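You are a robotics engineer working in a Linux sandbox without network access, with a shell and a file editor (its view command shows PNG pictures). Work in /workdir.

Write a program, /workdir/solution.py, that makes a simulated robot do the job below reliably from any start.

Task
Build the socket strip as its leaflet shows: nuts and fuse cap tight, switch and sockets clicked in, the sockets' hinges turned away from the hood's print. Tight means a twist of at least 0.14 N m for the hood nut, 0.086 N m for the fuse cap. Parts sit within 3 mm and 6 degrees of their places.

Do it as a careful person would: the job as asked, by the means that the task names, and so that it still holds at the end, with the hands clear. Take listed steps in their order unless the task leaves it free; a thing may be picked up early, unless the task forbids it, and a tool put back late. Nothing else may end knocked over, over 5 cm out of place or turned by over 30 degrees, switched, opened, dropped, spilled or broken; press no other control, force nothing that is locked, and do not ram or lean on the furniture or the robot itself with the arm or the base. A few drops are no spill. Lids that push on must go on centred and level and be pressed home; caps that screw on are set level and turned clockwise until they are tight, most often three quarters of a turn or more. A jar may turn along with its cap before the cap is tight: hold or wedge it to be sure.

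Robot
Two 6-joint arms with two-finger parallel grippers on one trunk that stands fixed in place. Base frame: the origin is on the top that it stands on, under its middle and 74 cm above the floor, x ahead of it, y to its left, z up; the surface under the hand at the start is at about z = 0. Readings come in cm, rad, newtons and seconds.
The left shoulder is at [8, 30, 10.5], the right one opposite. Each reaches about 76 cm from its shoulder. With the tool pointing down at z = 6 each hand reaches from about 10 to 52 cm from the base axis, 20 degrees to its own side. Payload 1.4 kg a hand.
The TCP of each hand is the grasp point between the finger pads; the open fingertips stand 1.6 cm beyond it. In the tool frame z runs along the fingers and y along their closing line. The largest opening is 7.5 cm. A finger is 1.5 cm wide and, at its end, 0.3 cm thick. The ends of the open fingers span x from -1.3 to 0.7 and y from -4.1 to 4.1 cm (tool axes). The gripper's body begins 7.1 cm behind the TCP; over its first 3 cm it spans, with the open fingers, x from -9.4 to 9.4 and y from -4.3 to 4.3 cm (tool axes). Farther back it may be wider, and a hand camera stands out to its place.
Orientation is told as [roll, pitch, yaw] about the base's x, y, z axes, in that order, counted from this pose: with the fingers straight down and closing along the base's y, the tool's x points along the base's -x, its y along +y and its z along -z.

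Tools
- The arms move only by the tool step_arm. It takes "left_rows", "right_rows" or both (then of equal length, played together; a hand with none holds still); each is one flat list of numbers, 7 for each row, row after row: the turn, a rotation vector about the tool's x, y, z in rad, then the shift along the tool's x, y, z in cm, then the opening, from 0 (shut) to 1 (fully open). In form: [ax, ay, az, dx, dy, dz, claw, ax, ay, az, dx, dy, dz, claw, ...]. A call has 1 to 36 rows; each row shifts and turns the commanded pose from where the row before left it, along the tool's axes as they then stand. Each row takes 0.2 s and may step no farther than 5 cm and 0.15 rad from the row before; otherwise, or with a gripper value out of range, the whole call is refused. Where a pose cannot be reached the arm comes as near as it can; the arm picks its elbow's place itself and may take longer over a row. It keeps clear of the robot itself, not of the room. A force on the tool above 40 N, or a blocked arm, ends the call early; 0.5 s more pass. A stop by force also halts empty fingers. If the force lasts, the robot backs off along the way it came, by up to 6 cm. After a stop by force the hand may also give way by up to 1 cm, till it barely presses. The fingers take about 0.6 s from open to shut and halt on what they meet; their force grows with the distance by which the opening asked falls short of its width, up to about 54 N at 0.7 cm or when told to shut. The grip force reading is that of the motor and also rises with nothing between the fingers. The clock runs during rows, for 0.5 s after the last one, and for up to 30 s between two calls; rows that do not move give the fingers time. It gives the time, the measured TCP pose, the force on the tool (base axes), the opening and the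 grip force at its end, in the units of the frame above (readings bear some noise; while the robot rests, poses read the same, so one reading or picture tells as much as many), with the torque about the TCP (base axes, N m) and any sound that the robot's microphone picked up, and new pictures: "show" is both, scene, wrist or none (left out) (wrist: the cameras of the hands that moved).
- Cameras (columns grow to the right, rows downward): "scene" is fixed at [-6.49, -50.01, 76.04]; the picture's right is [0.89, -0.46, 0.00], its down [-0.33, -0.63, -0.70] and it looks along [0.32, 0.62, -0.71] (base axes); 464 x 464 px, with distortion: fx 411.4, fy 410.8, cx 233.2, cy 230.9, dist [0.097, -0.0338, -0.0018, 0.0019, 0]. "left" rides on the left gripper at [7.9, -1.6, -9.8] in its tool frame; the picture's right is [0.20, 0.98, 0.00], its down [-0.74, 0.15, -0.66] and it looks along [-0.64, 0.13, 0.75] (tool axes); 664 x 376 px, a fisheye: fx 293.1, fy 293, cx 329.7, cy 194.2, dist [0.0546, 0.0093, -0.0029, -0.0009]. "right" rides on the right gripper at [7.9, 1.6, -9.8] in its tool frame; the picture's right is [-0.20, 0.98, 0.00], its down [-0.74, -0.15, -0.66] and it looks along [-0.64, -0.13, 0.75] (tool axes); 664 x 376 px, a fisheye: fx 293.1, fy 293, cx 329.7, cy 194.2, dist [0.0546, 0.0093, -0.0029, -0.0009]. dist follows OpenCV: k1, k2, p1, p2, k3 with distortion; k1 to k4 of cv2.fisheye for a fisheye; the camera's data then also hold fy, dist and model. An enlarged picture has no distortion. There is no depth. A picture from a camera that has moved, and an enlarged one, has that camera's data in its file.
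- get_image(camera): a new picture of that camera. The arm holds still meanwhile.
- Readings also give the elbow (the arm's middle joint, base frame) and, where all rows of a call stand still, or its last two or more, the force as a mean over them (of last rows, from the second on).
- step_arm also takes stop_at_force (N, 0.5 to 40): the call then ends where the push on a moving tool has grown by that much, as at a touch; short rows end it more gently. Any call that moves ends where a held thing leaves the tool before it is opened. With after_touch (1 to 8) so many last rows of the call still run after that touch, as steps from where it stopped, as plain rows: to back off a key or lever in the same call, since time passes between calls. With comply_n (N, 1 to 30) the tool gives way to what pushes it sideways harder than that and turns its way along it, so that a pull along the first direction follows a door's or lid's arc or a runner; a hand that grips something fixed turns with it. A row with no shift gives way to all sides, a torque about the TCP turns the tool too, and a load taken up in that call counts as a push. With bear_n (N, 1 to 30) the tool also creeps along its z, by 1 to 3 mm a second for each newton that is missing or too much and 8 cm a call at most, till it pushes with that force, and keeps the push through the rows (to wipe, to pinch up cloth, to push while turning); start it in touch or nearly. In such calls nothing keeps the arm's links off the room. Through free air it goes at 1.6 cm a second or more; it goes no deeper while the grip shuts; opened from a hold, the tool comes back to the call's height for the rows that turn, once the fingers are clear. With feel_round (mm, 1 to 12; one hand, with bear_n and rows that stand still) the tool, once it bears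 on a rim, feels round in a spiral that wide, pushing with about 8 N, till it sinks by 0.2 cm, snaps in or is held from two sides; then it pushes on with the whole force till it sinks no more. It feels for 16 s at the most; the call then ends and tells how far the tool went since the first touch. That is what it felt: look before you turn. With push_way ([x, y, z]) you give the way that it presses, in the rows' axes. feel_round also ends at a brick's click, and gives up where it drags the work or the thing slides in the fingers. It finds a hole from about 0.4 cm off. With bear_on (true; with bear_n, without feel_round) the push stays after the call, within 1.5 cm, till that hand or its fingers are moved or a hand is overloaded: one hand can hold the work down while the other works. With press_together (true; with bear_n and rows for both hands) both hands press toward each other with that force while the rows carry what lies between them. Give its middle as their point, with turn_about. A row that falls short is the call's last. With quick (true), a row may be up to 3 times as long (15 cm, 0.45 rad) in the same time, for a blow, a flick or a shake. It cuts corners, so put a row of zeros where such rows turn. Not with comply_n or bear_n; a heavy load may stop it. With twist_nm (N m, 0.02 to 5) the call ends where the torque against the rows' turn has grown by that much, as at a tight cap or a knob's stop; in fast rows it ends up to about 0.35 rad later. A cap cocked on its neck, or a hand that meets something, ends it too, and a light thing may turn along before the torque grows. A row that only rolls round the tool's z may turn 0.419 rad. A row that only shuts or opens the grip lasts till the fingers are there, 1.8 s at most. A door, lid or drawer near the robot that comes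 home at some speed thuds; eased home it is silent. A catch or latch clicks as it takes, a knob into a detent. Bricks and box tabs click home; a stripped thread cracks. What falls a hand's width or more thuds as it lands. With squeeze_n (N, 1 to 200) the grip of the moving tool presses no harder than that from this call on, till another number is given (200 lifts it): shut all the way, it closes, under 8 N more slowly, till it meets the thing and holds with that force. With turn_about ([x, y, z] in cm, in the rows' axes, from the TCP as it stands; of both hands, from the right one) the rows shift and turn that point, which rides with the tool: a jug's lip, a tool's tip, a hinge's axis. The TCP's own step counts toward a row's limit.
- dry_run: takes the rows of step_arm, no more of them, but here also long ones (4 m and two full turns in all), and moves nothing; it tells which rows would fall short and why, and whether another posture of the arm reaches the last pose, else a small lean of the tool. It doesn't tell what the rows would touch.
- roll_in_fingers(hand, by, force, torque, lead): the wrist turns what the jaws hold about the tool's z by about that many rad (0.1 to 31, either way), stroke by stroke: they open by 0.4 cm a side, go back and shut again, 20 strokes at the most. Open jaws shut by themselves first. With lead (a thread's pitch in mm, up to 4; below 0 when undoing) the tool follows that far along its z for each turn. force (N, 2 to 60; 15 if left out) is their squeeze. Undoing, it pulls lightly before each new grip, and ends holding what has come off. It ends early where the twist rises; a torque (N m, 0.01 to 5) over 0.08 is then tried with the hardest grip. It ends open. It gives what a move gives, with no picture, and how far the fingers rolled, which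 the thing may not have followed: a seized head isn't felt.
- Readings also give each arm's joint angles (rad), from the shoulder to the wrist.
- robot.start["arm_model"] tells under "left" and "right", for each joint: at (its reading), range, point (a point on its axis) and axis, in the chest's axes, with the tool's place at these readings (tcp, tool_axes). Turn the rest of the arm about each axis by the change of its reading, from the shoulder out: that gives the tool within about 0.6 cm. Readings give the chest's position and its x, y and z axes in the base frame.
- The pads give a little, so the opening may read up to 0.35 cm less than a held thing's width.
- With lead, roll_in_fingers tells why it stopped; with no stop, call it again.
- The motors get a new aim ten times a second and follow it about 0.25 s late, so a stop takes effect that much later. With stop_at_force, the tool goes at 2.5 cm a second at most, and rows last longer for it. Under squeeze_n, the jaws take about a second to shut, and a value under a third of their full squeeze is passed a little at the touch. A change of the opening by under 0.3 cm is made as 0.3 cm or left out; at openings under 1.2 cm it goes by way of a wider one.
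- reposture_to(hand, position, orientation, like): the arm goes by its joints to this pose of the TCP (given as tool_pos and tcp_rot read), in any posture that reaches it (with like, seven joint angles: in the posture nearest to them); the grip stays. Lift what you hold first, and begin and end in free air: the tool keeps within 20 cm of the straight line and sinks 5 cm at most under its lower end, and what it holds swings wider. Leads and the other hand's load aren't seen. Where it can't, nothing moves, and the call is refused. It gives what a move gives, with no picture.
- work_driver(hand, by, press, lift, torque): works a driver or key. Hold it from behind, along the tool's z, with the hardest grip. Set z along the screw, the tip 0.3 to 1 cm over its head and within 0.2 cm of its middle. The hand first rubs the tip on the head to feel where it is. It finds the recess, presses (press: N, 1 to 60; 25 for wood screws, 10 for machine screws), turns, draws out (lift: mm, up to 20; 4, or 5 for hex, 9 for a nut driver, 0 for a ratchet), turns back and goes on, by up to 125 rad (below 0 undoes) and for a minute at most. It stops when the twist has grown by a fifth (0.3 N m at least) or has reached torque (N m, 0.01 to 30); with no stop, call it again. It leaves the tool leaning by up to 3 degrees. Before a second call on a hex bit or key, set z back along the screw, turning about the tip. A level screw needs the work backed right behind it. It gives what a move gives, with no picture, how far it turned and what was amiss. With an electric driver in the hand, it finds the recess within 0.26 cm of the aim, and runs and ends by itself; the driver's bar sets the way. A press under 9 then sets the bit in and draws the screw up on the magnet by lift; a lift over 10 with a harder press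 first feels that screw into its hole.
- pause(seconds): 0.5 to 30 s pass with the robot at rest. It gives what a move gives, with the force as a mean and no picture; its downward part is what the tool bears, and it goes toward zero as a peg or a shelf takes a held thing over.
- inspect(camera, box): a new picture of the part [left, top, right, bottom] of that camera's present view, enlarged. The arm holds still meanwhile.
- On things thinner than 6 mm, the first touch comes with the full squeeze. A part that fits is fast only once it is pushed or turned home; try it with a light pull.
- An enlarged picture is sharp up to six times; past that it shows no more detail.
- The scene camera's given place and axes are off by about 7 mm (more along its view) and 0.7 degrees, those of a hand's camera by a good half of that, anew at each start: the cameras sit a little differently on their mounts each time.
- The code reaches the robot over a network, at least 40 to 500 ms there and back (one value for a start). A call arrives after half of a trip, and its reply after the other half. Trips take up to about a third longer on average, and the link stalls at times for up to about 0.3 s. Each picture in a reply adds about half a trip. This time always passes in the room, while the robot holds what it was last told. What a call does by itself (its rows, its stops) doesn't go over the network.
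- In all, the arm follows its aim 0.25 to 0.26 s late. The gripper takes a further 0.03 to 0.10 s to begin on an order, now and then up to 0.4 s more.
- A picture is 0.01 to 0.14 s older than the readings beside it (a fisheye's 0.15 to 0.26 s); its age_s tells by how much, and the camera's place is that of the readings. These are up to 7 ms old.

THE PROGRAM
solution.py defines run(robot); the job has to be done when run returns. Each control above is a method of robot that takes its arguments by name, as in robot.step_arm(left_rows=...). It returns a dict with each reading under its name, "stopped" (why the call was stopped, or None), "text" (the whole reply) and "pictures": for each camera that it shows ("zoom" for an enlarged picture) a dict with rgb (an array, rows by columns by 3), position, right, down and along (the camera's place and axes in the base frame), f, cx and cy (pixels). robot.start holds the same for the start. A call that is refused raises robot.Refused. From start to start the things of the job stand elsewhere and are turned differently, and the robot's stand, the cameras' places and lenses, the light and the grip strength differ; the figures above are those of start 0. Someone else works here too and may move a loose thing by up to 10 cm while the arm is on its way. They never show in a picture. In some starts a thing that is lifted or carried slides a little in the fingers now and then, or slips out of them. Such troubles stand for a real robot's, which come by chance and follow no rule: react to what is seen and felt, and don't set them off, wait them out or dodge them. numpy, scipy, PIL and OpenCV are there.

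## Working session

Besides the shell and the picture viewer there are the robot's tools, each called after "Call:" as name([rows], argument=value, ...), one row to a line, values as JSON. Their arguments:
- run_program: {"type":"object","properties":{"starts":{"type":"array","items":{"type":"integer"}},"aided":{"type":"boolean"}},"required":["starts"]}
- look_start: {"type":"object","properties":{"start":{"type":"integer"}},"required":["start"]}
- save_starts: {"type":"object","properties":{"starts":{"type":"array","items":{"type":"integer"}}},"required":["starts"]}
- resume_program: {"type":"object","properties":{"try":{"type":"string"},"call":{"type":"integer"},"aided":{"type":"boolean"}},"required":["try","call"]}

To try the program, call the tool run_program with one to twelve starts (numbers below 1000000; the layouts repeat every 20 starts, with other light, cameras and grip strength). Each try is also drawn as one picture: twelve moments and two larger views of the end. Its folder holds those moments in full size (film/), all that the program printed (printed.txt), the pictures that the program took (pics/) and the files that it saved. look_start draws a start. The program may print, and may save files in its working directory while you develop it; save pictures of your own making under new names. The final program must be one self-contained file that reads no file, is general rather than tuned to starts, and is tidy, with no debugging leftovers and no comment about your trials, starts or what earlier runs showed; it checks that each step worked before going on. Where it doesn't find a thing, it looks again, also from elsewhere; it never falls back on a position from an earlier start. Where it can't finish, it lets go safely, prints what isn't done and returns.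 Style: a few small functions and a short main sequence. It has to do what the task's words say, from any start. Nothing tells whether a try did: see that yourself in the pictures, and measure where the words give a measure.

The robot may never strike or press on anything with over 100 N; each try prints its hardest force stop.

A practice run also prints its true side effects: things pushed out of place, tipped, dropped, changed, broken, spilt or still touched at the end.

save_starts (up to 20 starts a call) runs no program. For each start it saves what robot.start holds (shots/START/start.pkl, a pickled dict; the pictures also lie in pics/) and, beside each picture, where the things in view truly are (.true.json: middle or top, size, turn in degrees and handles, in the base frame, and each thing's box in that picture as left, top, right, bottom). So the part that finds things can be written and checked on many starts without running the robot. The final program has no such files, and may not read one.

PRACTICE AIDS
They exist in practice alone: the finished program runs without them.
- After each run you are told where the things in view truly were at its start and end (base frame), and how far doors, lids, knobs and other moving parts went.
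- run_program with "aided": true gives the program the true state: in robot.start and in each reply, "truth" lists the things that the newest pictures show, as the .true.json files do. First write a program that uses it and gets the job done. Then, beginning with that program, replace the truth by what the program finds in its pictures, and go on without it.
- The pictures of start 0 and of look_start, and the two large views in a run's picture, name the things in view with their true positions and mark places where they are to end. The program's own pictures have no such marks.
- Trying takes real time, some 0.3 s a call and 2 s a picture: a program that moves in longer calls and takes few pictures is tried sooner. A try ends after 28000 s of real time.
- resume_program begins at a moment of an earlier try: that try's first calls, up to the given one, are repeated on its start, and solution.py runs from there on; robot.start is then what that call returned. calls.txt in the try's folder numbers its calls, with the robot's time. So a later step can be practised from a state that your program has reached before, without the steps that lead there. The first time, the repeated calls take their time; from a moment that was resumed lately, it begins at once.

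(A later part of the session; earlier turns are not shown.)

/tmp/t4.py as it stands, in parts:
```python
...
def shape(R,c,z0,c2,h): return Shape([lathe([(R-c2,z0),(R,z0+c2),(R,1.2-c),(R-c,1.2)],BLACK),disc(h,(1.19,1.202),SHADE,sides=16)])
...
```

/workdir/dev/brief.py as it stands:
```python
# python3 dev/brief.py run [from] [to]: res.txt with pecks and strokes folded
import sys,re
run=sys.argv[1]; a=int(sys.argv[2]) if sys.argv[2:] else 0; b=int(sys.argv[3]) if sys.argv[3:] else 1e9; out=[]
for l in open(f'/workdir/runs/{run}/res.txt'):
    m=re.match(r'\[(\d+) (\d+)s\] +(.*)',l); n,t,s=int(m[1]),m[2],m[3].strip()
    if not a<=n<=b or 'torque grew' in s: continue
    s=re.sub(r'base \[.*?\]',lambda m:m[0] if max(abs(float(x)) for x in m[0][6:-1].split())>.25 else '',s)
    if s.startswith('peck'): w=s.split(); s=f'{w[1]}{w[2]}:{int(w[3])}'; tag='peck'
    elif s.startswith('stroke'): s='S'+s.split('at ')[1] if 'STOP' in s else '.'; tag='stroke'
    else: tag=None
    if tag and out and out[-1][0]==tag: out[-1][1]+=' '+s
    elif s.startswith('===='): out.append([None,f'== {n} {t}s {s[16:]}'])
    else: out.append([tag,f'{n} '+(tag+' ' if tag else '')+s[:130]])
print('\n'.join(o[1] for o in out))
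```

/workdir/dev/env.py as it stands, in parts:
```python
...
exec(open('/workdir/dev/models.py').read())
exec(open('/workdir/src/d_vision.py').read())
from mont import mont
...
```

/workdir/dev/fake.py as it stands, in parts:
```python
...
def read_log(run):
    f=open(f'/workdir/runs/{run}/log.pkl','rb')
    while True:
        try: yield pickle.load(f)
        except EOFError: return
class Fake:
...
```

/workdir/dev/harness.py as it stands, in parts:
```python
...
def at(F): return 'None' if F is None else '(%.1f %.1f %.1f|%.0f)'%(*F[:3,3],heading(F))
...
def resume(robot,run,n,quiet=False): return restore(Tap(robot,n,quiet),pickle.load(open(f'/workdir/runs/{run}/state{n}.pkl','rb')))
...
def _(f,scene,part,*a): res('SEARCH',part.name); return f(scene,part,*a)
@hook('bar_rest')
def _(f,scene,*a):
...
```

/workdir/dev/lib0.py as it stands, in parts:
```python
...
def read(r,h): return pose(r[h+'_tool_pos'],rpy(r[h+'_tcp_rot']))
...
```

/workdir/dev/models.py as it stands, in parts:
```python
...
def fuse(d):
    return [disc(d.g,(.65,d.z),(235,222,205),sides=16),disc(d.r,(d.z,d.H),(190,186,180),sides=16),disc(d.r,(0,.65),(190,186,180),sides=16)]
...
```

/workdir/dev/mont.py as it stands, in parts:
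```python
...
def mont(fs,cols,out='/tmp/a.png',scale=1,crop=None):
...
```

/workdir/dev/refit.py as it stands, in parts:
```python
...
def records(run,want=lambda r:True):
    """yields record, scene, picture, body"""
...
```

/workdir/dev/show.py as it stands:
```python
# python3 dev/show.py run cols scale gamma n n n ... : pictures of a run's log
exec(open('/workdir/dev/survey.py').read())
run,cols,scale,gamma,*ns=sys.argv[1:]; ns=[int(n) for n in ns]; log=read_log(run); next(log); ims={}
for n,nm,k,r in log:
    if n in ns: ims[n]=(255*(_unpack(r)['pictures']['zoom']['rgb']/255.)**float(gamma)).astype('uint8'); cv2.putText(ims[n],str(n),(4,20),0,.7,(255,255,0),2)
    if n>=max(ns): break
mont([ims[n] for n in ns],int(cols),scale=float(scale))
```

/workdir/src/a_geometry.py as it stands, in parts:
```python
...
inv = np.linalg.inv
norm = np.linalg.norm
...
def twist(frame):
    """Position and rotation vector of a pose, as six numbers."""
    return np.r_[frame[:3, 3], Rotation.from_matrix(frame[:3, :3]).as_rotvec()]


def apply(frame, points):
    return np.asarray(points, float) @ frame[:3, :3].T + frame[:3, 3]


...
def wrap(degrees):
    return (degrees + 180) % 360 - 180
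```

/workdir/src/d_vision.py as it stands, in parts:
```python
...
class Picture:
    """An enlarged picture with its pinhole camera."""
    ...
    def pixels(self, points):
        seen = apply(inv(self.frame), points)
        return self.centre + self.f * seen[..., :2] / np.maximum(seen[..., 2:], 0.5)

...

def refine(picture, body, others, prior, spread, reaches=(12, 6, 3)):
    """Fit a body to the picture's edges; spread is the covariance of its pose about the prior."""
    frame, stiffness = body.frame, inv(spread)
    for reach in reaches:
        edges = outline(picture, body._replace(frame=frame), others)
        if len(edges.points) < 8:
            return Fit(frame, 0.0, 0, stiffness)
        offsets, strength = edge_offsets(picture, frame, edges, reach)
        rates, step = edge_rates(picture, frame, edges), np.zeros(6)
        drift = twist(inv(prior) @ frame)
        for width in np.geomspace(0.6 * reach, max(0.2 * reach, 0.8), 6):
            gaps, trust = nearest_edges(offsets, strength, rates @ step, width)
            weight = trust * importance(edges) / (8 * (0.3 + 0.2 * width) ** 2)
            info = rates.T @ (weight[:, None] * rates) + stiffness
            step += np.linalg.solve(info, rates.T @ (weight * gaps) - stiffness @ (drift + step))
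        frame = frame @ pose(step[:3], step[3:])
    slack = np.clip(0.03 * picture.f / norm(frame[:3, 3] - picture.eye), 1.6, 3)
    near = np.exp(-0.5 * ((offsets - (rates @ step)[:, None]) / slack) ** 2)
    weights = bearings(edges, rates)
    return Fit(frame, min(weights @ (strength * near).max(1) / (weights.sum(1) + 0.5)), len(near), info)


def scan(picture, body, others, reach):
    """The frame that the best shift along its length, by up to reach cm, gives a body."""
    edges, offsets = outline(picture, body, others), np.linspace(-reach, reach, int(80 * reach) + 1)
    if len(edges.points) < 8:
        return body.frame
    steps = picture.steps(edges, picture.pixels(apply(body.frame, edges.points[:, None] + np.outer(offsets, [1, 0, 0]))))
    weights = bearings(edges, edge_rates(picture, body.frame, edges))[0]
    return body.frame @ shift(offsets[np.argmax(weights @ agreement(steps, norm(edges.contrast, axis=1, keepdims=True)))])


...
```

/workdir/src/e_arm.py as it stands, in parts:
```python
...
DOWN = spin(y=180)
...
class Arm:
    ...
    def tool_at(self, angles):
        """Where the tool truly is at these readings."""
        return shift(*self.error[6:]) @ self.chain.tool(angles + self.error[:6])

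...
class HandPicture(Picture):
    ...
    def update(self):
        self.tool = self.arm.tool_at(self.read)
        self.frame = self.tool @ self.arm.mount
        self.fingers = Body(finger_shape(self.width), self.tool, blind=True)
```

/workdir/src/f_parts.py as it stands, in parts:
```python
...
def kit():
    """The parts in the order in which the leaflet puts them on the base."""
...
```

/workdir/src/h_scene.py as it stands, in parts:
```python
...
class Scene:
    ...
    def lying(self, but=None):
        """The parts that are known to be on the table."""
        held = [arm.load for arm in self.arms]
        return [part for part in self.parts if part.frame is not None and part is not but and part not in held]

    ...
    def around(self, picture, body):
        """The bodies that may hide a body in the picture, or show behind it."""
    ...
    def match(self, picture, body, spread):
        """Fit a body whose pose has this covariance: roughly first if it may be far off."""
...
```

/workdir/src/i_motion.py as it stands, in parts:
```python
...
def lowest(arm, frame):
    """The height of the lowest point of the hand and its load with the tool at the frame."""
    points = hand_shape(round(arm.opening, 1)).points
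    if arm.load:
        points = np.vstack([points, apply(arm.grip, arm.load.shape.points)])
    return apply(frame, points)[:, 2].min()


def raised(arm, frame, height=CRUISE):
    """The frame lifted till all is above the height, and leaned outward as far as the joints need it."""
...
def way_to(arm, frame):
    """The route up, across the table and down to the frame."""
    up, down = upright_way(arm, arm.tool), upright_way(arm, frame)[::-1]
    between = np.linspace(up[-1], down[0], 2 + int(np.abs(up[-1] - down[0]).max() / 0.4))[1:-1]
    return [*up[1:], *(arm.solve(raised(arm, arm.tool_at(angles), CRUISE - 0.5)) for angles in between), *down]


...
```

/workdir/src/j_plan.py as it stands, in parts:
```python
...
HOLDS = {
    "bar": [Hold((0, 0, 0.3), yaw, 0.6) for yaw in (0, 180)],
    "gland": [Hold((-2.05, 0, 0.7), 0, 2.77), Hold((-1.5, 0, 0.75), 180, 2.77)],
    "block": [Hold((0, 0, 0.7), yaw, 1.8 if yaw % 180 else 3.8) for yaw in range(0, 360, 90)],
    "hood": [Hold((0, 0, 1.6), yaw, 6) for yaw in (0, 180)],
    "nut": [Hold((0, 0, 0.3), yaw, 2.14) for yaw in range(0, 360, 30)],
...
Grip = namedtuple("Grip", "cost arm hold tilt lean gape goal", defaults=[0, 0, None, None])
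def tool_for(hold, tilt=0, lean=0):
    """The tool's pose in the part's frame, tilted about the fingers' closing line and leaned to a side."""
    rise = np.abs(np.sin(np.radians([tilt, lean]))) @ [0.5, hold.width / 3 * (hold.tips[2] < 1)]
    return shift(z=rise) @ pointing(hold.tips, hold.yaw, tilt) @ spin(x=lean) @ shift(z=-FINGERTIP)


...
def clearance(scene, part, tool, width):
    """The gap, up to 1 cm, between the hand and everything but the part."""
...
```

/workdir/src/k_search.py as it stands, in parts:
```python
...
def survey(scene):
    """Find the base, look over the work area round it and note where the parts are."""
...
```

```bash
cd /workdir; export OMP_NUM_THREADS=1; cat > /tmp/a.py <<'EOF'
exec(open('/workdir/dev/refit.py').read())
DRAW=False
src=open('/workdir/src/d_vision.py').read(); src=src[src.index('def refine'):src.index('def scan')]
def variant(K1,K2):
    s=src.replace("/ (8 * (0.3 + 0.2 * width) ** 2)",f"/ (8 * (0.3 + 0.2 * width) ** 2) * min(1,({K2} if reach==3 else {K1})/len(gaps))"); g=dict(globals()); exec(s,g); return g['refine']
V=[refine,variant(30,200),variant(10,60),variant(4,30)]; S=[]
for run in sys.argv[1:]:
  for r,scene,pic,body in records(run,lambda r:r['name'] in('strip',) and 'measure' in r['why']):
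    out=[]; row=[]
    for refine in V:
        f=scene.match(pic,body,r['spread']); T=inv(f.frame)@pic.tool; d=np.degrees(twist(inv(body.frame)@f.frame)[3:])
        out.append('%.2f (%.2f %.2f %.2f) l%+.1f,%+.1f'%(f.quality,*apply(T,(0,0,1.6)),*d[:2])); row.append((f.quality,*d[:2]))
    S.append(row)
    if np.abs(np.array(row)[:,1:]).max()>1.2: print(run[-3:],r['n'],' | '.join(out))
S=np.array(S); print(len(S),'q',S[...,0].mean(0),'lean rms',np.sqrt((S[...,1:]**2).mean(0)).T)
EOF
python3 /tmp/a.py 038_start205 038_start204 038_start219 & python3 /tmp/a.py 038_start200 038_start201 038_start212 > /tmp/o2; wait; cat /tmp/o2
```

```text
205 371 0.51 (14.49 -0.39 7.43) l-1.6,+0.5 | 0.51 (14.49 -0.39 7.43) l-1.5,+0.5 | 0.37 (14.47 -0.33 7.41) l-0.2,+0.6 | 0.35 (14.48 -0.33 7.40) l-0.2,+0.5
205 394 0.35 (14.46 -0.42 4.48) l+2.2,+0.3 | 0.41 (14.45 -0.29 4.17) l+0.1,-0.1 | 0.41 (14.45 -0.28 4.16) l+0.1,-0.1 | 0.38 (14.45 -0.27 4.15) l+0.1,-0.1
205 402 0.37 (13.35 -0.96 4.19) l-1.7,-0.4 | 0.29 (13.34 -0.98 4.23) l-0.5,-0.1 | 0.07 (13.41 -1.08 4.45) l-0.2,-0.0 | 0.07 (13.47 -0.63 4.39) l-0.1,+0.0
205 417 0.33 (13.94 -0.31 4.57) l+2.2,+0.5 | 0.27 (13.91 -0.34 4.29) l+0.8,+0.1 | 0.39 (13.92 -0.12 4.20) l+0.0,-0.0 | 0.39 (13.92 -0.12 4.20) l+0.1,-0.0
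205 501 0.77 (-9.39 0.13 7.62) l-1.7,-0.1 | 0.75 (-9.39 0.20 7.59) l-0.5,-0.4 | 0.75 (-9.40 0.21 7.58) l-0.4,-0.3 | 0.73 (-9.40 0.21 7.58) l-0.3,-0.2
205 545 0.78 (-9.13 0.09 8.14) l-1.4,+0.2 | 0.77 (-9.12 0.16 8.11) l-0.4,-0.0 | 0.78 (-9.12 0.17 8.10) l-0.3,-0.0 | 0.77 (-9.13 0.18 8.10) l-0.2,-0.0
205 590 0.77 (-9.34 0.17 8.14) l-1.5,+0.1 | 0.78 (-9.34 0.25 8.10) l-0.4,-0.1 | 0.78 (-9.35 0.25 8.10) l-0.3,-0.1 | 0.76 (-9.35 0.26 8.09) l-0.2,-0.1
205 634 0.79 (-9.49 0.16 8.35) l-1.3,+0.1 | 0.81 (-9.49 0.23 8.33) l-0.4,-0.1 | 0.79 (-9.49 0.24 8.32) l-0.3,-0.1 | 0.77 (-9.49 0.24 8.31) l-0.3,-0.1
204 217 0.40 (-12.87 0.00 6.67) l-1.9,+0.4 | 0.44 (-12.87 0.01 6.56) l-0.5,-0.0 | 0.44 (-12.87 0.01 6.56) l-0.4,-0.0 | 0.43 (-12.87 0.02 6.56) l-0.3,-0.0
204 293 0.47 (-12.66 -0.23 6.60) l-2.5,+0.0 | 0.34 (-12.72 -0.25 6.43) l-0.5,-0.5 | 0.34 (-12.73 -0.25 6.43) l-0.4,-0.3 | 0.34 (-12.74 -0.23 6.44) l-0.3,-0.2
204 368 0.39 (13.90 0.19 4.49) l-2.0,+0.1 | 0.38 (13.92 0.04 4.24) l-0.0,-0.2 | 0.38 (13.93 0.04 4.25) l-0.0,-0.1 | 0.39 (13.93 0.04 4.25) l+0.0,-0.0
219 363 0.50 (-13.05 -0.02 4.77) l-1.5,-0.4 | 0.40 (-13.03 -0.02 4.67) l-0.4,+0.0 | 0.41 (-13.02 -0.02 4.62) l+0.1,+0.2 | 0.41 (-13.03 -0.02 4.65) l-0.0,+0.1
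219 470 0.62 (14.03 0.03 4.36) l-1.2,-0.4 | 0.61 (14.04 0.03 4.37) l-1.2,-0.3 | 0.60 (14.03 0.03 4.38) l-1.1,-0.1 | 0.57 (14.05 0.04 4.36) l-0.8,+0.1
65 q [0.566 0.566 0.559 0.552] lean rms [[0.955 0.469 0.339 0.26 ]
 [0.254 0.22  0.157 0.116]]
200 299 0.56 (14.29 -0.17 7.29) l-2.2,+0.4 | 0.50 (14.22 -0.13 7.12) l-0.2,-0.0 | 0.50 (14.22 -0.13 7.11) l-0.1,-0.1 | 0.49 (14.22 -0.13 7.10) l-0.1,-0.1
200 305 0.42 (14.18 -0.08 5.94) l-1.5,+0.1 | 0.40 (14.14 -0.08 5.86) l+0.2,+0.1 | 0.41 (14.14 -0.08 5.86) l+0.1,+0.0 | 0.40 (14.15 -0.07 5.88) l-0.1,+0.1
200 340 0.47 (14.33 -0.51 4.26) l+1.7,-0.2 | 0.46 (14.32 -0.53 4.25) l+1.2,-0.1 | 0.43 (14.32 -0.55 4.23) l+0.7,+0.1 | 0.36 (14.34 -0.48 4.12) l-0.0,-0.1
201 202 0.78 (-12.69 -0.27 6.90) l-2.4,+0.5 | 0.72 (-12.69 -0.22 6.89) l-1.4,+0.3 | 0.66 (-12.68 -0.20 6.90) l-1.1,+0.1 | 0.58 (-12.68 -0.16 6.89) l-0.4,-0.0
201 324 0.34 (14.06 0.23 3.85) l+4.5,-0.3 | 0.56 (13.86 -0.04 4.15) l+1.1,-0.2 | 0.51 (13.86 -0.04 4.13) l+0.4,-0.1 | 0.41 (13.85 -0.05 4.16) l+0.2,-0.1
212 405 0.36 (13.87 0.08 4.77) l-4.1,-0.2 | 0.41 (13.97 0.02 4.37) l+0.4,-0.3 | 0.42 (13.97 0.02 4.37) l+0.5,-0.1 | 0.41 (13.97 0.02 4.38) l+0.4,-0.1
41 q [0.603 0.605 0.602 0.594] lean rms [[1.203 0.494 0.36  0.239]
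 [0.282 0.214 0.142 0.101]]
```

```bash
cd /workdir; export OMP_NUM_THREADS=1; cat > /tmp/a.py <<'EOF'
exec(open('/workdir/dev/refit.py').read())
DRAW=False
src=open('/workdir/src/d_vision.py').read(); src=src[src.index('def refine'):src.index('def scan')]
def variant(K1,K2):
    s=src.replace("/ (8 * (0.3 + 0.2 * width) ** 2)",f"/ (8 * (0.3 + 0.2 * width) ** 2) * min(1,({K2} if reach==3 else {K1})/len(gaps))"); g=dict(globals()); exec(s,g); return g['refine']
V=[refine,variant(30,200),variant(60,200)]; S={}
for run in sys.argv[1:]:
  for r,scene,pic,body in records(run,lambda r:r['name'] not in('strip',) and r['q']>.2 and 'bar_rest' not in r['why'] and 'spot' not in r['why'] and r['n']<330):
    if run.endswith('207') and r['n']>190: break
    row=[]; fs=[]
    for refine in V:
        f=scene.match(pic,body,r['spread']); fs.append(f); d=twist(inv(fs[0].frame)@f.frame)
        row.append((f.quality,norm(d[:2]),abs(d[2]),np.degrees(norm(d[3:]))))
    S.setdefault((r['name'].split()[-1],r['why']),[]).append(row)
for k,v in sorted(S.items()):
    v=np.array(v); print(k,len(v),'q',v[...,0].mean(0).round(2),'worst dq',(v[:,1:,0]-v[:,:1,0]).min(0).round(2),'best',(v[:,1:,0]-v[:,:1,0]).max(0).round(2),'d',v[:,1,1:].mean(0).round(2))
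EOF
python3 /tmp/a.py 038_start205 038_start204 038_start219 038_start208 & python3 /tmp/a.py 038_start200 038_start201 038_start212 038_start207 > /tmp/o2; wait; echo; cat /tmp/o2
```

```text
('bar', 'confirm/measure') 12 q [0.67 0.65 0.64] worst dq [-0.11 -0.13] best [0.05 0.01] d [0.04 0.03 1.82]
('bar', 'look_at_load/measure_load') 12 q [0.62 0.61 0.63] worst dq [-0.09 -0.07] best [0.04 0.09] d [0.01 0.03 0.26]
('bar', 'reach_for/confirm') 12 q [0.67 0.65 0.64] worst dq [-0.11 -0.13] best [0.05 0.01] d [0.04 0.03 1.82]
('bar', 'sight/measure_load') 12 q [0.67 0.63 0.65] worst dq [-0.27 -0.19] best [0.   0.03] d [0.01 0.01 0.35]
('base', 'look_at_seat/measure') 56 q [0.61 0.6  0.6 ] worst dq [-0.1 -0.2] best [0.07 0.09] d [0.01 0.02 0.24]
('block', 'best/<genexpr>') 6 q [0.7  0.69 0.69] worst dq [-0.02 -0.02] best [0.   0.01] d [0.01 0.01 0.43]
('block', 'confirm/measure') 5 q [0.6  0.65 0.65] worst dq [ 0. -0.] best [0.18 0.18] d [0.08 0.04 2.38]
('block', 'look_at_load/measure_load') 4 q [0.6  0.61 0.61] worst dq [0. 0.] best [0.02 0.03] d [0.01 0.01 0.18]
('block', 'reach_for/confirm') 5 q [0.6  0.65 0.65] worst dq [ 0. -0.] best [0.18 0.18] d [0.08 0.03 2.29]
('block', 'sight/measure_load') 8 q [0.7  0.67 0.68] worst dq [-0.18 -0.13] best [0.02 0.02] d [0.01 0.01 0.47]
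('gland', 'best/<genexpr>') 6 q [0.64 0.65 0.65] worst dq [-0. -0.] best [0.02 0.02] d [0.01 0.01 0.12]
('gland', 'confirm/measure') 4 q [0.72 0.72 0.72] worst dq [-0.01 -0.  ] best [0.01 0.01] d [0.   0.   0.04]
('gland', 'look_at_load/measure_load') 4 q [0.79 0.79 0.79] worst dq [-0.01 -0.  ] best [0.01 0.01] d [0.   0.   0.07]
('gland', 'reach_for/confirm') 4 q [0.72 0.72 0.72] worst dq [-0.01 -0.  ] best [0.01 0.01] d [0.   0.   0.04]
('gland', 'sight/measure_load') 6 q [0.75 0.75 0.75] worst dq [-0.01 -0.01] best [0.01 0.01] d [0.   0.   0.04]
('hood', 'confirm/measure') 3 q [0.69 0.69 0.68] worst dq [-0.   -0.01] best [0.02 0.01] d [0.   0.   0.06]
('hood', 'look_at_load/measure_load') 3 q [0.67 0.67 0.67] worst dq [-0. -0.] best [-0.  0.] d [0.01 0.   0.19]
('hood', 'reach_for/confirm') 3 q [0.69 0.69 0.68] worst dq [-0.   -0.01] best [0.02 0.01] d [0.   0.   0.06]
('hood', 'sight/measure_load') 8 q [0.7  0.65 0.65] worst dq [-0.4 -0.4] best [0.01 0.  ] d [0.07 0.03 0.71]
('nut', 'best/<genexpr>') 22 q [0.63 0.63 0.62] worst dq [-0.04 -0.04] best [0.05 0.02] d [0.01 0.01 1.04]
('nut', 'confirm/measure') 5 q [0.63 0.63 0.63] worst dq [-0.01 -0.01] best [0. 0.] d [0.01 0.01 0.85]
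('nut', 'look_at_load/measure_load') 4 q [0.64 0.64 0.64] worst dq [ 0.   -0.01] best [0.01 0.02] d [0.01 0.01 0.07]
('nut', 'reach_for/confirm') 5 q [0.63 0.63 0.63] worst dq [-0.01 -0.01] best [0. 0.] d [0.01 0.01 0.85]
('nut', 'sight/measure_load') 3 q [0.62 0.62 0.63] worst dq [0. 0.] best [0.01 0.02] d [0.   0.   0.03]

('bar', 'confirm/measure') 12 q [0.72 0.71 0.71] worst dq [-0.05 -0.07] best [0.04 0.02] d [0.01 0.01 0.44]
('bar', 'look_at_load/measure_load') 12 q [0.71 0.68 0.69] worst dq [-0.13 -0.14] best [0.06 0.11] d [0.01 0.05 0.29]
('bar', 'reach_for/confirm') 12 q [0.72 0.71 0.71] worst dq [-0.05 -0.07] best [0.04 0.02] d [0.01 0.01 0.44]
('bar', 'sight/measure_load') 12 q [0.73 0.72 0.72] worst dq [-0.09 -0.04] best [0.01 0.  ] d [0.01 0.01 0.28]
('base', 'look_at_seat/measure') 57 q [0.66 0.66 0.66] worst dq [-0.12 -0.08] best [0.12 0.13] d [0.01 0.01 0.16]
('block', 'best/<genexpr>') 6 q [0.76 0.75 0.76] worst dq [-0.01 -0.01] best [0.01 0.02] d [0.01 0.01 0.22]
('block', 'confirm/measure') 4 q [0.7  0.69 0.69] worst dq [-0.01 -0.01] best [0. 0.] d [0.   0.01 0.18]
('block', 'look_at_load/measure_load') 4 q [0.63 0.61 0.61] worst dq [-0.07 -0.04] best [0.05 0.03] d [0.03 0.04 0.57]
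('block', 'reach_for/confirm') 4 q [0.7  0.69 0.69] worst dq [-0.01 -0.01] best [0. 0.] d [0.   0.01 0.18]
('block', 'sight/measure_load') 15 q [0.71 0.7  0.7 ] worst dq [-0.05 -0.02] best [0.01 0.01] d [0.01 0.01 0.12]
('gland', 'best/<genexpr>') 8 q [0.7 0.7 0.7] worst dq [-0.04 -0.03] best [0.01 0.01] d [0.   0.   0.08]
('gland', 'confirm/measure') 6 q [0.71 0.71 0.71] worst dq [-0. -0.] best [0.   0.01] d [0.   0.   0.09]
('gland', 'look_at_load/measure_load') 5 q [0.81 0.81 0.81] worst dq [-0.02 -0.01] best [0.01 0.  ] d [0.   0.01 0.07]
('gland', 'reach_for/confirm') 6 q [0.71 0.71 0.71] worst dq [-0. -0.] best [0.   0.01] d [0.   0.   0.09]
('gland', 'sight/measure_load') 8 q [0.77 0.77 0.77] worst dq [-0.02 -0.01] best [0.01 0.02] d [0.   0.   0.05]
('hood', 'confirm/measure') 3 q [0.81 0.81 0.81] worst dq [-0.01 -0.01] best [0.01 0.01] d [0.01 0.   0.17]
('hood', 'look_at_load/measure_load') 3 q [0.71 0.71 0.71] worst dq [ 0. -0.] best [0. 0.] d [0.01 0.   0.09]
('hood', 'reach_for/confirm') 3 q [0.81 0.81 0.81] worst dq [-0.01 -0.01] best [0.01 0.01] d [0.01 0.   0.17]
('hood', 'sight/measure_load') 3 q [0.77 0.78 0.78] worst dq [-0.  0.] best [0.02 0.01] d [0.   0.   0.06]
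('nut', 'best/<genexpr>') 41 q [0.64 0.63 0.63] worst dq [-0.06 -0.04] best [0.04 0.03] d [0.01 0.01 1.  ]
('nut', 'confirm/measure') 8 q [0.61 0.61 0.61] worst dq [-0.01 -0.03] best [0.03 0.01] d [0.01 0.01 0.67]
('nut', 'look_at_load/measure_load') 7 q [0.69 0.69 0.69] worst dq [-0.01 -0.03] best [0.02 0.02] d [0.03 0.01 0.16]
('nut', 'reach_for/confirm') 8 q [0.61 0.61 0.61] worst dq [-0.01 -0.03] best [0.03 0.01] d [0.01 0.01 0.67]
('nut', 'sight/measure_load') 5 q [0.65 0.65 0.65] worst dq [-0.02 -0.01] best [0.02 0.01] d [0.   0.   0.02]
```

```bash
cd /workdir; export OMP_NUM_THREADS=1; cat > dev/events.py <<'EOF'
# python3 dev/events.py run..: jumps of things in the truth while they were not the load
exec(open('/workdir/dev/survey.py').read())
for run in sys.argv[1:]:
    log=read_log(run); next(log); seen=[]; print(run); out=[]
    for n,nm,k,r in log:
        if isinstance(r,str): continue
        if 'left_tool_pos' in r: tools=[np.array(r[h+'_tool_pos']) for h in('left','right')]
        for t in r.get('truth') or []:
            c=np.array(t.get('centre') or t.get('top')); same=[s for s in seen if s['name']==t['name']]
            count={'hood nut':2,'snap-in socket':3}.get(t['name'],1)
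            s=min(same,key=lambda s:norm(s['c']-c),default=None)
            if s is None or (len(same)<count and norm(s['c']-c)>1.5 and n<70): seen.append(dict(name=t['name'],c=c,yaw=t.get('yaw',0),n=n,held=False)); continue
            d=norm(c-s['c']); near=min(norm((c-p)[:2]) for p in tools)
            if near<2.5 or (near<9 and c[2]>s['c'][2]+.5): s['held']=True
            if not s['held'] and (d>.25 or abs(wrap(t.get('yaw',0)-s['yaw']))>3) and t['name']!='strip base': print('  ',s['n'],'->',n,t['name'],s['c'],s['yaw'],'->',c,t.get('yaw'),'hand',round(near,1))
            s.update(c=c,yaw=t.get('yaw',0),n=n)
EOF
python3 dev/events.py 038_start{200,201,204,205} > /tmp/o1 & python3 dev/events.py 038_start{207,208,212,219} > /tmp/o2; wait; cat /tmp/o1 /tmp/o2 | cut -c1-150 | head -60; python3 dev/brief.py 038_start212 120 170; sed -n '/^\[127\]/,/^\[131\]/p' runs/038_start212/trace.txt | cut -c1-170;  sed -n '/^\[149\]/,/^\[154\]/p' runs/038_start204/trace.txt | cut -c1-170
```

```text
038_start200
   17 -> 18 socket lid [ 21.7 -16.2   3.5] 0 -> [ 31.4 -14.8   3.5] None hand 4.1
   20 -> 21 socket lid [ 31.4 -14.8   3.5] 0 -> [ 39.2 -18.4   3.5] None hand 4.3
   23 -> 27 socket lid [ 39.2 -18.4   3.5] 0 -> [ 31.4 -14.8   3.5] None hand 17.8
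   28 -> 31 socket lid [ 31.4 -14.8   3.5] 0 -> [ 21.7 -16.2   3.5] None hand 18.0
   72 -> 80 socket lid [ 21.7 -16.2   3.5] 0 -> [ 31.4 -14.8   3.5] None hand 19.6
   114 -> 115 socket lid [ 31.4 -14.8   3.5] 0 -> [ 21.7 -16.2   3.5] None hand 19.0
   120 -> 121 socket lid [ 21.7 -16.2   3.5] 0 -> [ 31.4 -14.8   3.5] None hand 19.6
   134 -> 135 socket lid [ 31.4 -14.8   3.5] 0 -> [ 21.7 -16.2   3.5] None hand 14.5
   297 -> 298 socket lid [ 21.7 -16.2   3.5] 0 -> [ 31.4 -14.8   3.5] None hand 8.8
038_start201
   23 -> 24 socket lid [ 27.1 -16.6   3.5] 0 -> [ 41.4 -11.8   3.5] None hand 6.4
   25 -> 28 socket lid [ 41.4 -11.8   3.5] 0 -> [50.6 13.8  3.5] None hand 4.2
   45 -> 60 socket lid [50.6 13.8  3.5] 0 -> [ 27.1 -16.6   3.5] None hand 21.1
   63 -> 79 socket lid [ 27.1 -16.6   3.5] 0 -> [50.6 13.8  3.5] None hand 18.7
   194 -> 291 socket lid [50.6 13.8  3.5] 0 -> [ 41.4 -11.8   3.5] None hand 15.2
   378 -> 426 socket lid [ 41.4 -11.8   3.5] 0 -> [50.6 13.8  3.5] None hand 13.1
038_start204
   16 -> 17 socket lid [15.8  3.7  3.5] 0 -> [24.8 -0.1  3.5] None hand 6.8
   18 -> 21 socket lid [24.8 -0.1  3.5] 0 -> [40.3 -8.4  3.5] None hand 5.8
   22 -> 32 socket lid [40.3 -8.4  3.5] 0 -> [15.8  3.7  3.5] None hand 6.8
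   36 -> 60 socket lid [15.8  3.7  3.5] 0 -> [24.8 -0.1  3.5] None hand 9.3
   60 -> 63 socket lid [24.8 -0.1  3.5] 0 -> [40.3 -8.4  3.5] None hand 5.7
   4 -> 63 rail nut [ 40.3 -20.5   0.9] -90.0 -> [ 40.3 -14.5   0.9] -90.0 hand 11.7
   65 -> 75 socket lid [40.3 -8.4  3.5] 0 -> [15.8  3.7  3.5] None hand 19.8
   85 -> 86 socket lid [15.8  3.7  3.5] 0 -> [24.8 -0.1  3.5] None hand 20.8
   88 -> 96 socket lid [24.8 -0.1  3.5] 0 -> [15.8  3.7  3.5] None hand 20.6
   106 -> 107 socket lid [15.8  3.7  3.5] 0 -> [24.8 -0.1  3.5] None hand 20.6
   109 -> 116 socket lid [24.8 -0.1  3.5] 0 -> [15.8  3.7  3.5] None hand 22.1
   116 -> 117 socket lid [15.8  3.7  3.5] 0 -> [24.8 -0.1  3.5] None hand 19.9
   129 -> 167 socket lid [24.8 -0.1  3.5] 0 -> [40.3 -8.4  3.5] None hand 18.0
   167 -> 167 socket lid [40.3 -8.4  3.5] 0 -> [15.8  3.7  3.5] None hand 21.0
   167 -> 168 socket lid [15.8  3.7  3.5] 0 -> [40.3 -8.4  3.5] None hand 17.8
   168 -> 168 socket lid [40.3 -8.4  3.5] 0 -> [15.8  3.7  3.5] None hand 21.1
   168 -> 169 socket lid [15.8  3.7  3.5] 0 -> [40.3 -8.4  3.5] None hand 17.8
   169 -> 169 socket lid [40.3 -8.4  3.5] 0 -> [15.8  3.7  3.5] None hand 21.1
   169 -> 170 socket lid [15.8  3.7  3.5] 0 -> [40.3 -8.4  3.5] None hand 17.8
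   170 -> 170 socket lid [40.3 -8.4  3.5] 0 -> [15.8  3.7  3.5] None hand 21.1
   170 -> 171 socket lid [15.8  3.7  3.5] 0 -> [40.3 -8.4  3.5] None hand 18.0
   171 -> 171 socket lid [40.3 -8.4  3.5] 0 -> [15.8  3.7  3.5] None hand 21.0
   171 -> 172 socket lid [15.8  3.7  3.5] 0 -> [40.3 -8.4  3.5] None hand 18.0
   172 -> 172 socket lid [40.3 -8.4  3.5] 0 -> [15.8  3.7  3.5] None hand 21.0
   172 -> 173 socket lid [15.8  3.7  3.5] 0 -> [40.3 -8.4  3.5] None hand 17.5
   173 -> 173 socket lid [40.3 -8.4  3.5] 0 -> [15.8  3.7  3.5] None hand 21.7
   173 -> 174 socket lid [15.8  3.7  3.5] 0 -> [40.3 -8.4  3.5] None hand 17.5
   174 -> 174 socket lid [40.3 -8.4  3.5] 0 -> [15.8  3.7  3.5] None hand 21.7
   174 -> 175 socket lid [15.8  3.7  3.5] 0 -> [40.3 -8.4  3.5] None hand 17.8
   175 -> 175 socket lid [40.3 -8.4  3.5] 0 -> [15.8  3.7  3.5] None hand 21.1
   175 -> 176 socket lid [15.8  3.7  3.5] 0 -> [40.3 -8.4  3.5] None hand 17.7
   176 -> 176 socket lid [40.3 -8.4  3.5] 0 -> [15.8  3.7  3.5] None hand 21.2
   176 -> 177 socket lid [15.8  3.7  3.5] 0 -> [40.3 -8.4  3.5] None hand 17.7
   177 -> 177 socket lid [40.3 -8.4  3.5] 0 -> [15.8  3.7  3.5] None hand 21.2
   177 -> 178 socket lid [15.8  3.7  3.5] 0 -> [40.3 -8.4  3.5] None hand 17.7
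   178 -> 178 socket lid [40.3 -8.4  3.5] 0 -> [15.8  3.7  3.5] None hand 21.2
   178 -> 179 socket lid [15.8  3.7  3.5] 0 -> [40.3 -8.4  3.5] None hand 17.7
   179 -> 179 socket lid [40.3 -8.4  3.5] 0 -> [15.8  3.7  3.5] None hand 21.2
   197 -> 210 socket lid [15.8  3.7  3.5] 0 -> [24.8 -0.1  3.5] None hand 8.6
   210 -> 211 socket lid [24.8 -0.1  3.5] 0 -> [15.8  3.7  3.5] None hand 10.8
   215 -> 312 socket lid [15.8  3.7  3.5] 0 -> [40.3 -8.4  3.5] None hand 13.5
   332 -> 333 socket lid [40.3 -8.4  3.5] 0 -> [24.8 -0.1  3.5] None hand 9.8
123 bar (0, 0) (-4 +2 -6|+3.4 +0.1 -0.0) 
== 124 234s gland
127 pick gland (10.0 47.0 0.0|74) left cost 3.9 yaw 0 tilt 0 lean 0 to (17.0 50.5 0.0|0)
130 FAILURE the left hand does not get to its grip
132 SEARCH base
135 place base (31.1 28.5 0.0|107)
140 pick gland (9.9 46.9 0.0|74) left cost 8.8 yaw 0 tilt -30 lean 0 to (17.0 46.5 0.0|150)
145 grip off (+3 -1 +24|+0.3 -0.7 +0.1) w 2.64
153 pick gland (17.3 46.2 0.0|150) left cost 0.7 yaw 180 tilt 0 lean 0 to (35.5 14.1 2.1|107)
158 grip off (+1 +0 +4|-0.5 +0.4 +0.1) w 2.64
160 sight (+32 +19 +275|+0.2 -0.1 -0.0)  w 2.64
162 peck +16+11:97
163 sight (-9 -4 +93|+0.0 +0.1 -0.0)  w 2.64
164 peck -11-3:49 -17-8:-7
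169 seating (-7 -3 -0|-0.3 -0.8 -0.2) 
== 169 324s block
[127]   fit gland q=0.69 n=393 d=[0.34 0.01 0.12] [ 1.  -0.1  0.1]
[127]   spot gland q=0.69 n=394 (10.0 47.1 0.1|74)
[127]   fit gland q=0.69 n=393 d=[0.34 0.01 0.12] [ 1.  -0.1  0.1]
[127] RES pick gland (10.0 47.0 0.0|74) left cost 3.9 yaw 0 tilt 0 lean 0 to (17.0 50.5 0.0|0)
[128] step_arm {'left_rows': 2} t 242.9 [7.88, 49.09, 3.21] F [0.3, 7.0, 8.1] w 4.23 
[129] step_arm {'left_rows': 9} t 245.4 [7.99, 49.14, 3.0] F [0.2, 6.2, 5.4] w 4.23 
[130] step_arm {'left_rows': 9} t 247.9 [7.94, 49.03, 2.82] F [1.6, 9.1, 9.1] w 4.23 
[130] RES FAILURE the left hand does not get to its grip
[131] step_arm {'left_rows': 10} t 250.6 [8.03, 49.07, 5.49] F [0.6, 0.8, -2.0] w 4.23 
[149] step_arm {'left_rows': 30} t 310.2 [51.43, 25.39, 4.0] F [0.8, 0.4, 1.5] w 3.12 
[150]   fit block q=0.59 n=314 d=[-0.1   0.83 -0.22] [0.3 4.4 0.1]
[150]   spot block q=0.62 n=315 (52.6 25.8 -0.2|-64)
[150]   fit block q=0.58 n=315 d=[-0.07  0.11 -0.24] [ 0.4  4.9 -0. ]
[150] RES pick block (52.6 25.8 0.0|-64) left cost 5.9 yaw 90 tilt 20 lean 0 to (37.0 9.9 0.0|-120)
[151] step_arm {'left_rows': 1} t 312.1 [52.25, 25.56, 3.01] F [-6.2, -0.3, 1.0] w 3.12 
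[152] step_arm {'left_rows': 9} t 314.6 [52.43, 25.55, 2.93] F [-1.7, -0.3, 1.5] w 3.12 
[153] step_arm {'left_rows': 9} t 317.1 [52.46, 25.56, 2.89] F [-2.3, -0.4, 2.8] w 3.12 
[153] RES FAILURE the left hand does not get to its grip
[154] step_arm {'left_rows': 10} t 319.9 [52.32, 25.53, 5.3] F [-1.7, 0.0, -2.7] w 3.12 
```

```bash
cd /workdir; cat /tmp/o1 /tmp/o2 | grep -v "socket lid" | cut -c1-150 | head -60;  sed -n '/^\[124\]/,/^\[127\]/p' runs/038_start212/trace.txt | cut -c1-270; python3 dev/show.py 038_start212 2 1 .8 127 140; ls runs/038_start212 | grep -v fit | head -20
```

```text
038_start200
038_start201
038_start204
   4 -> 63 rail nut [ 40.3 -20.5   0.9] -90.0 -> [ 40.3 -14.5   0.9] -90.0 hand 11.7
038_start205
   88 -> 89 strip hood [45.3 10.7  1.9] -86.0 -> [42.4  4.1  1.9] -86.0 hand 35.1
038_start207
038_start208
038_start212
   125 -> 126 snap-in socket [17.6 31.8  1.8] 159.0 -> [16.5 26.6  1.8] 163.0 hand 23.1
038_start219
[124] step_arm {'left_rows': 4} t 233.7 [27.31, 33.3, 5.28] F [0.5, -0.6, -0.9] w 3.51 
[124] RES ==== CHECKPOINT gland
[125] dry_run {'left_rows': 27} t None None F None w None every row is in reach
[126] step_arm {'left_rows': 27} t 240.9 [7.63, 47.91, 5.27] F [1.0, 6.1, 8.5] w 4.23 
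[127]   fit gland q=0.69 n=393 d=[0.34 0.01 0.12] [ 1.  -0.1  0.1]
calls.txt
film
film.png
log.pkl
pics
printed.txt
res.txt
solution.py
state103.pkl
state124.pkl
state169.pkl
state185.pkl
state209.pkl
state312.pkl
state413.pkl
state61.pkl
state82.pkl
trace.txt
```

```bash
cd /workdir; cat dev/mont.py | head -20; grep -n "def mont" -A8 dev/prod.py
```

```text
import sys,glob
from PIL import Image, ImageDraw
def mont(fs,cols,out='/tmp/a.png',scale=1,crop=None):
    ims=[Image.open(f).convert('RGB') if isinstance(f,str) else Image.fromarray(f) for f in fs]
    if crop: ims=[i.crop(crop) for i in ims]
    ims=[i.resize((int(i.width*scale),int(i.height*scale)),Image.LANCZOS) for i in ims]
    w=max(i.width for i in ims);h=max(i.height for i in ims)
    W=Image.new('RGB',(w*cols,h*((len(ims)+cols-1)//cols)))
    for k,i in enumerate(ims):
        if isinstance(fs[k],str): ImageDraw.Draw(i).text((2,2),fs[k].split('/')[-1][:-4],fill=(255,255,0))
        W.paste(i,((k%cols)*w,(k//cols)*h))
    W.save(out)
if __name__=='__main__':
    mont(sys.argv[3:],int(sys.argv[1]),scale=float(sys.argv[2]))
```

View /tmp/a.png

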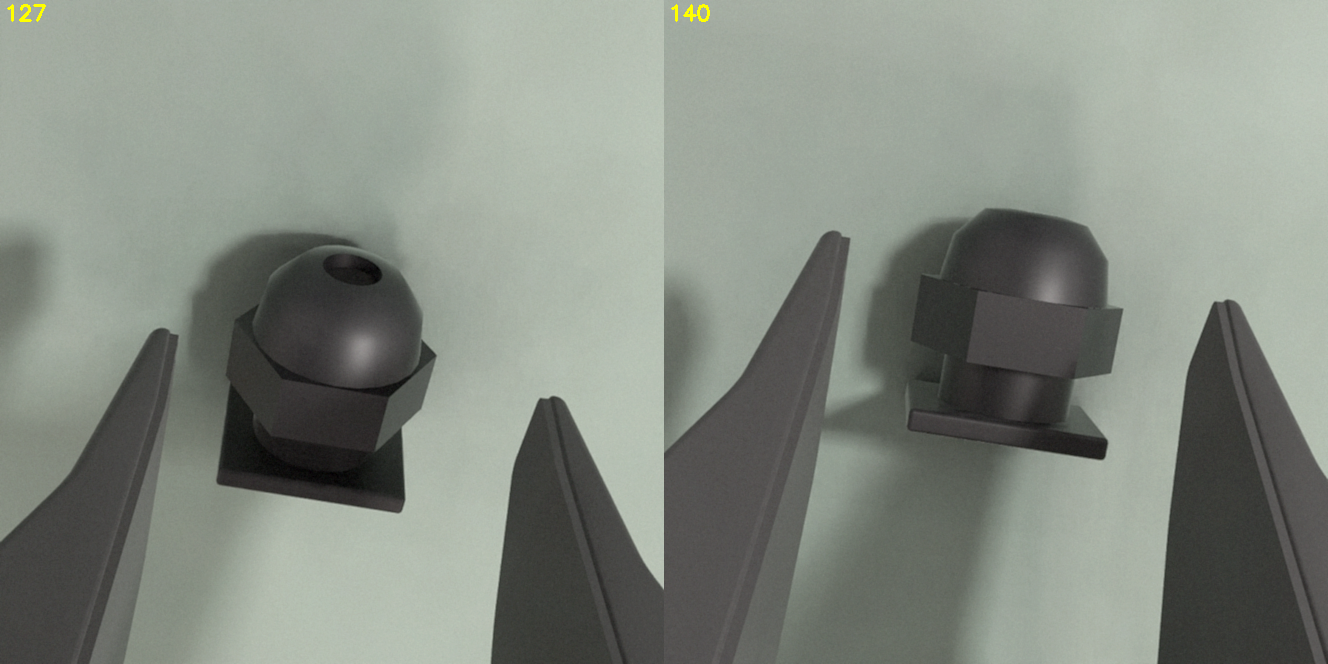

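```bash
cd /workdir; export OMP_NUM_THREADS=1; cat > /tmp/a.py <<'EOF'
exec(open('/workdir/dev/survey.py').read())
scene=resume(Fake('038_start212',124,124),'038_start212',124,True); A=scene.arms[0]; part=scene.kit[3]
for p in scene.lying(): print(p.name,at(p.frame))
g=Grip(0,A,HOLDS['gland'][0]); A.opening=4.17
T=raised(A,part.frame@tool_for(g.hold),part.high[2]+1)
for q in way_to(A,T):
    F=A.tool_at(q); print(q.round(2),at(F@DOWN),np.degrees(np.arccos(-F[2,2])).round(),'low %.1f'%lowest(A,F),'clear %.1f'%clearance(scene,None,F,4.2))
log=read_log('038_start212'); next(log)
for n,nm,k,r in log:
    if n in(126,128,130): print(n,r['left_joint angles'],r['left_tcp_rot'],r['left_ft_torque'])
    if n>130: break
EOF
cd /tmp/rp; python3 /tmp/a.py
```

```text
base (31.2 28.5 0.0|107)
holder (41.4 51.2 0.0|76)
gland (10.0 46.8 0.0|74)
block (30.2 51.0 0.0|32)
hood (43.5 31.7 0.0|-90)
nut (53.9 18.7 0.0|-1)
nut (53.7 27.9 0.0|-1)
fuse (41.5 51.3 0.4|76)
cap (47.6 11.8 0.0|1)
switch (12.0 6.0 0.0|-90)
socket (31.0 6.8 0.0|-104)
socket (17.5 31.8 0.0|159)
socket (14.0 19.8 0.0|-178)
[ 0.01 -0.25  2.27  1.02  1.53 -1.27] (27.4 33.2 6.5|-73) 1.0 low 4.9 clear 1.0
[ 0.01 -0.26  2.22  1.09  1.53 -1.27] (27.4 33.2 8.0|-73) 1.0 low 6.4 clear 1.0
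[ 0.01 -0.27  2.17  1.13  1.53 -1.27] (27.4 33.2 9.1|-73) 1.0 low 7.5 clear 1.0
[-0.36 -0.27  2.18  1.13  1.53 -1.  ] (23.8 38.9 9.1|-36) 1.0 low 7.5 clear 1.0
[-0.73 -0.28  2.18  1.13  1.53 -0.73] (19.1 42.5 9.1|1) 0.0 low 7.5 clear 1.0
[-1.1  -0.29  2.19  1.13  1.53 -0.46] (14.2 44.4 9.1|37) 0.0 low 7.5 clear 1.0
[-1.47 -0.29  2.19  1.12  1.53 -0.18] (9.4 44.8 9.1|74) 0.0 low 7.5 clear 1.0
[-1.47 -0.29  2.23  1.08  1.53 -0.18] (9.4 44.8 8.0|74) 0.0 low 6.4 clear 1.0
[-1.47 -0.28  2.29  1.02  1.53 -0.18] (9.4 44.8 6.5|74) 0.0 low 4.9 clear 1.0
[-1.47 -0.26  2.34  0.95  1.53 -0.18] (9.4 44.8 5.0|74) 0.0 low 3.4 clear 1.0
126 [-1.466, -0.26, 0.0, 2.327, 0.965, 1.538, -0.187] [-0.012, -0.115, 1.278] [-2.0, 0.36, -0.02]
128 [-1.466, -0.218, 0.0, 2.381, 0.834, 1.532, -0.178] [-0.012, -0.15, 1.287] [-1.63, 0.33, -0.02]
130 [-1.463, -0.206, 0.0, 2.386, 0.824, 1.532, -0.176] [-0.014, -0.141, 1.286] [-1.9, 0.34, 0.03]
```

```bash
cd /workdir; export OMP_NUM_THREADS=1; cat > /tmp/a.py <<'EOF'
exec(open('/workdir/dev/refit.py').read())
DRAW=False; keep=[]
for s in (200,201,204,205,212,219):
  last=None
  for r,scene,pic,body in records(f'038_start{s}',lambda r:r['name']=='fuse'):
    if r['n']==last: continue
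    last=r['n']; others=scene.around(pic,body)
    pic.arm=None; keep.append((s,r,pic.__dict__.copy(),[(b.shape.solids,b.frame,b.blind) for b in others])); print(s,r['n'],r['why'],'%.2f'%r['q'])
for k in keep: k[2].pop('fingers'); k[1].pop('part')
pickle.dump([(s,r,p,[([tuple(x) for x in a],b,c) for a,b,c in o]) for s,r,p,o in keep],open('/tmp/fuse.pkl','wb'))
ims=[]
for s,r,p,o in keep:
    P=Picture.__new__(Picture); P.__dict__.update(p); c=P.pixels(apply(r['frame'],(0,0,2.6 if 'gen' in r['why'] else 1.4))).astype(int); c=np.clip(c,100,564)
    im=p['rgb'][c[1]-100:c[1]+100,c[0]-70:c[0]+70].copy(); cv2.putText(im,f"{s} {r['n']}",(2,12),0,.45,(255,255,0)); ims.append(im)
mont(ims[:36],9,scale=1.3)
EOF
python3 /tmp/a.py | tr '\n' ';'
```

```text
200 398 look_at_load/measure_load 0.44;200 400 sight/measure_load 0.49;200 409 best/<genexpr> 0.38;200 415 reach_for/confirm 0.05;201 387 look_at_load/measure_load 0.39;201 389 sight/measure_load 0.44;201 399 sight/measure_load 0.50;201 409 sight/measure_load 0.47;201 418 best/<genexpr> 0.60;201 424 reach_for/confirm 0.35;204 431 look_at_load/measure_load 0.39;204 433 sight/measure_load 0.52;204 443 sight/measure_load 0.51;204 455 best/<genexpr> 0.39;204 461 reach_for/confirm 0.08;205 496 look_at_load/measure_load 0.29;205 501 sight/measure_load 0.46;205 511 sight/measure_load 0.37;205 521 sight/measure_load 0.35;205 531 sight/measure_load 0.29;205 532 look_at_load/measure_load 0.34;205 545 sight/measure_load 0.35;205 555 sight/measure_load 0.30;205 556 look_at_load/measure_load 0.34;205 566 sight/measure_load 0.36;205 576 sight/measure_load 0.31;205 577 look_at_load/measure_load 0.36;205 590 sight/measure_load 0.36;205 600 sight/measure_load 0.31;205 601 look_at_load/measure_load 0.35;205 611 sight/measure_load 0.38;205 621 sight/measure_load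 0.35;205 634 sight/measure_load 0.34;205 635 look_at_load/measure_load 0.36;205 645 sight/measure_load 0.36;205 655 sight/measure_load 0.39;205 665 sight/measure_load 0.40;212 421 look_at_load/measure_load 0.51;212 423 sight/measure_load 0.46;212 433 sight/measure_load 0.45;212 443 best/<genexpr> 0.59;212 449 reach_for/confirm 0.13;219 528 look_at_load/measure_load 0.49;219 530 sight/measure_load 0.40;219 540 sight/measure_load 0.43;219 550 sight/measure_load 0.49;219 560 sight/measure_load 0.52;219 565 sight/measure_load 0.50;219 575 sight/measure_load 0.51;219 580 best/<genexpr> 0.56;219 586 reach_for/confirm 0.38;
```

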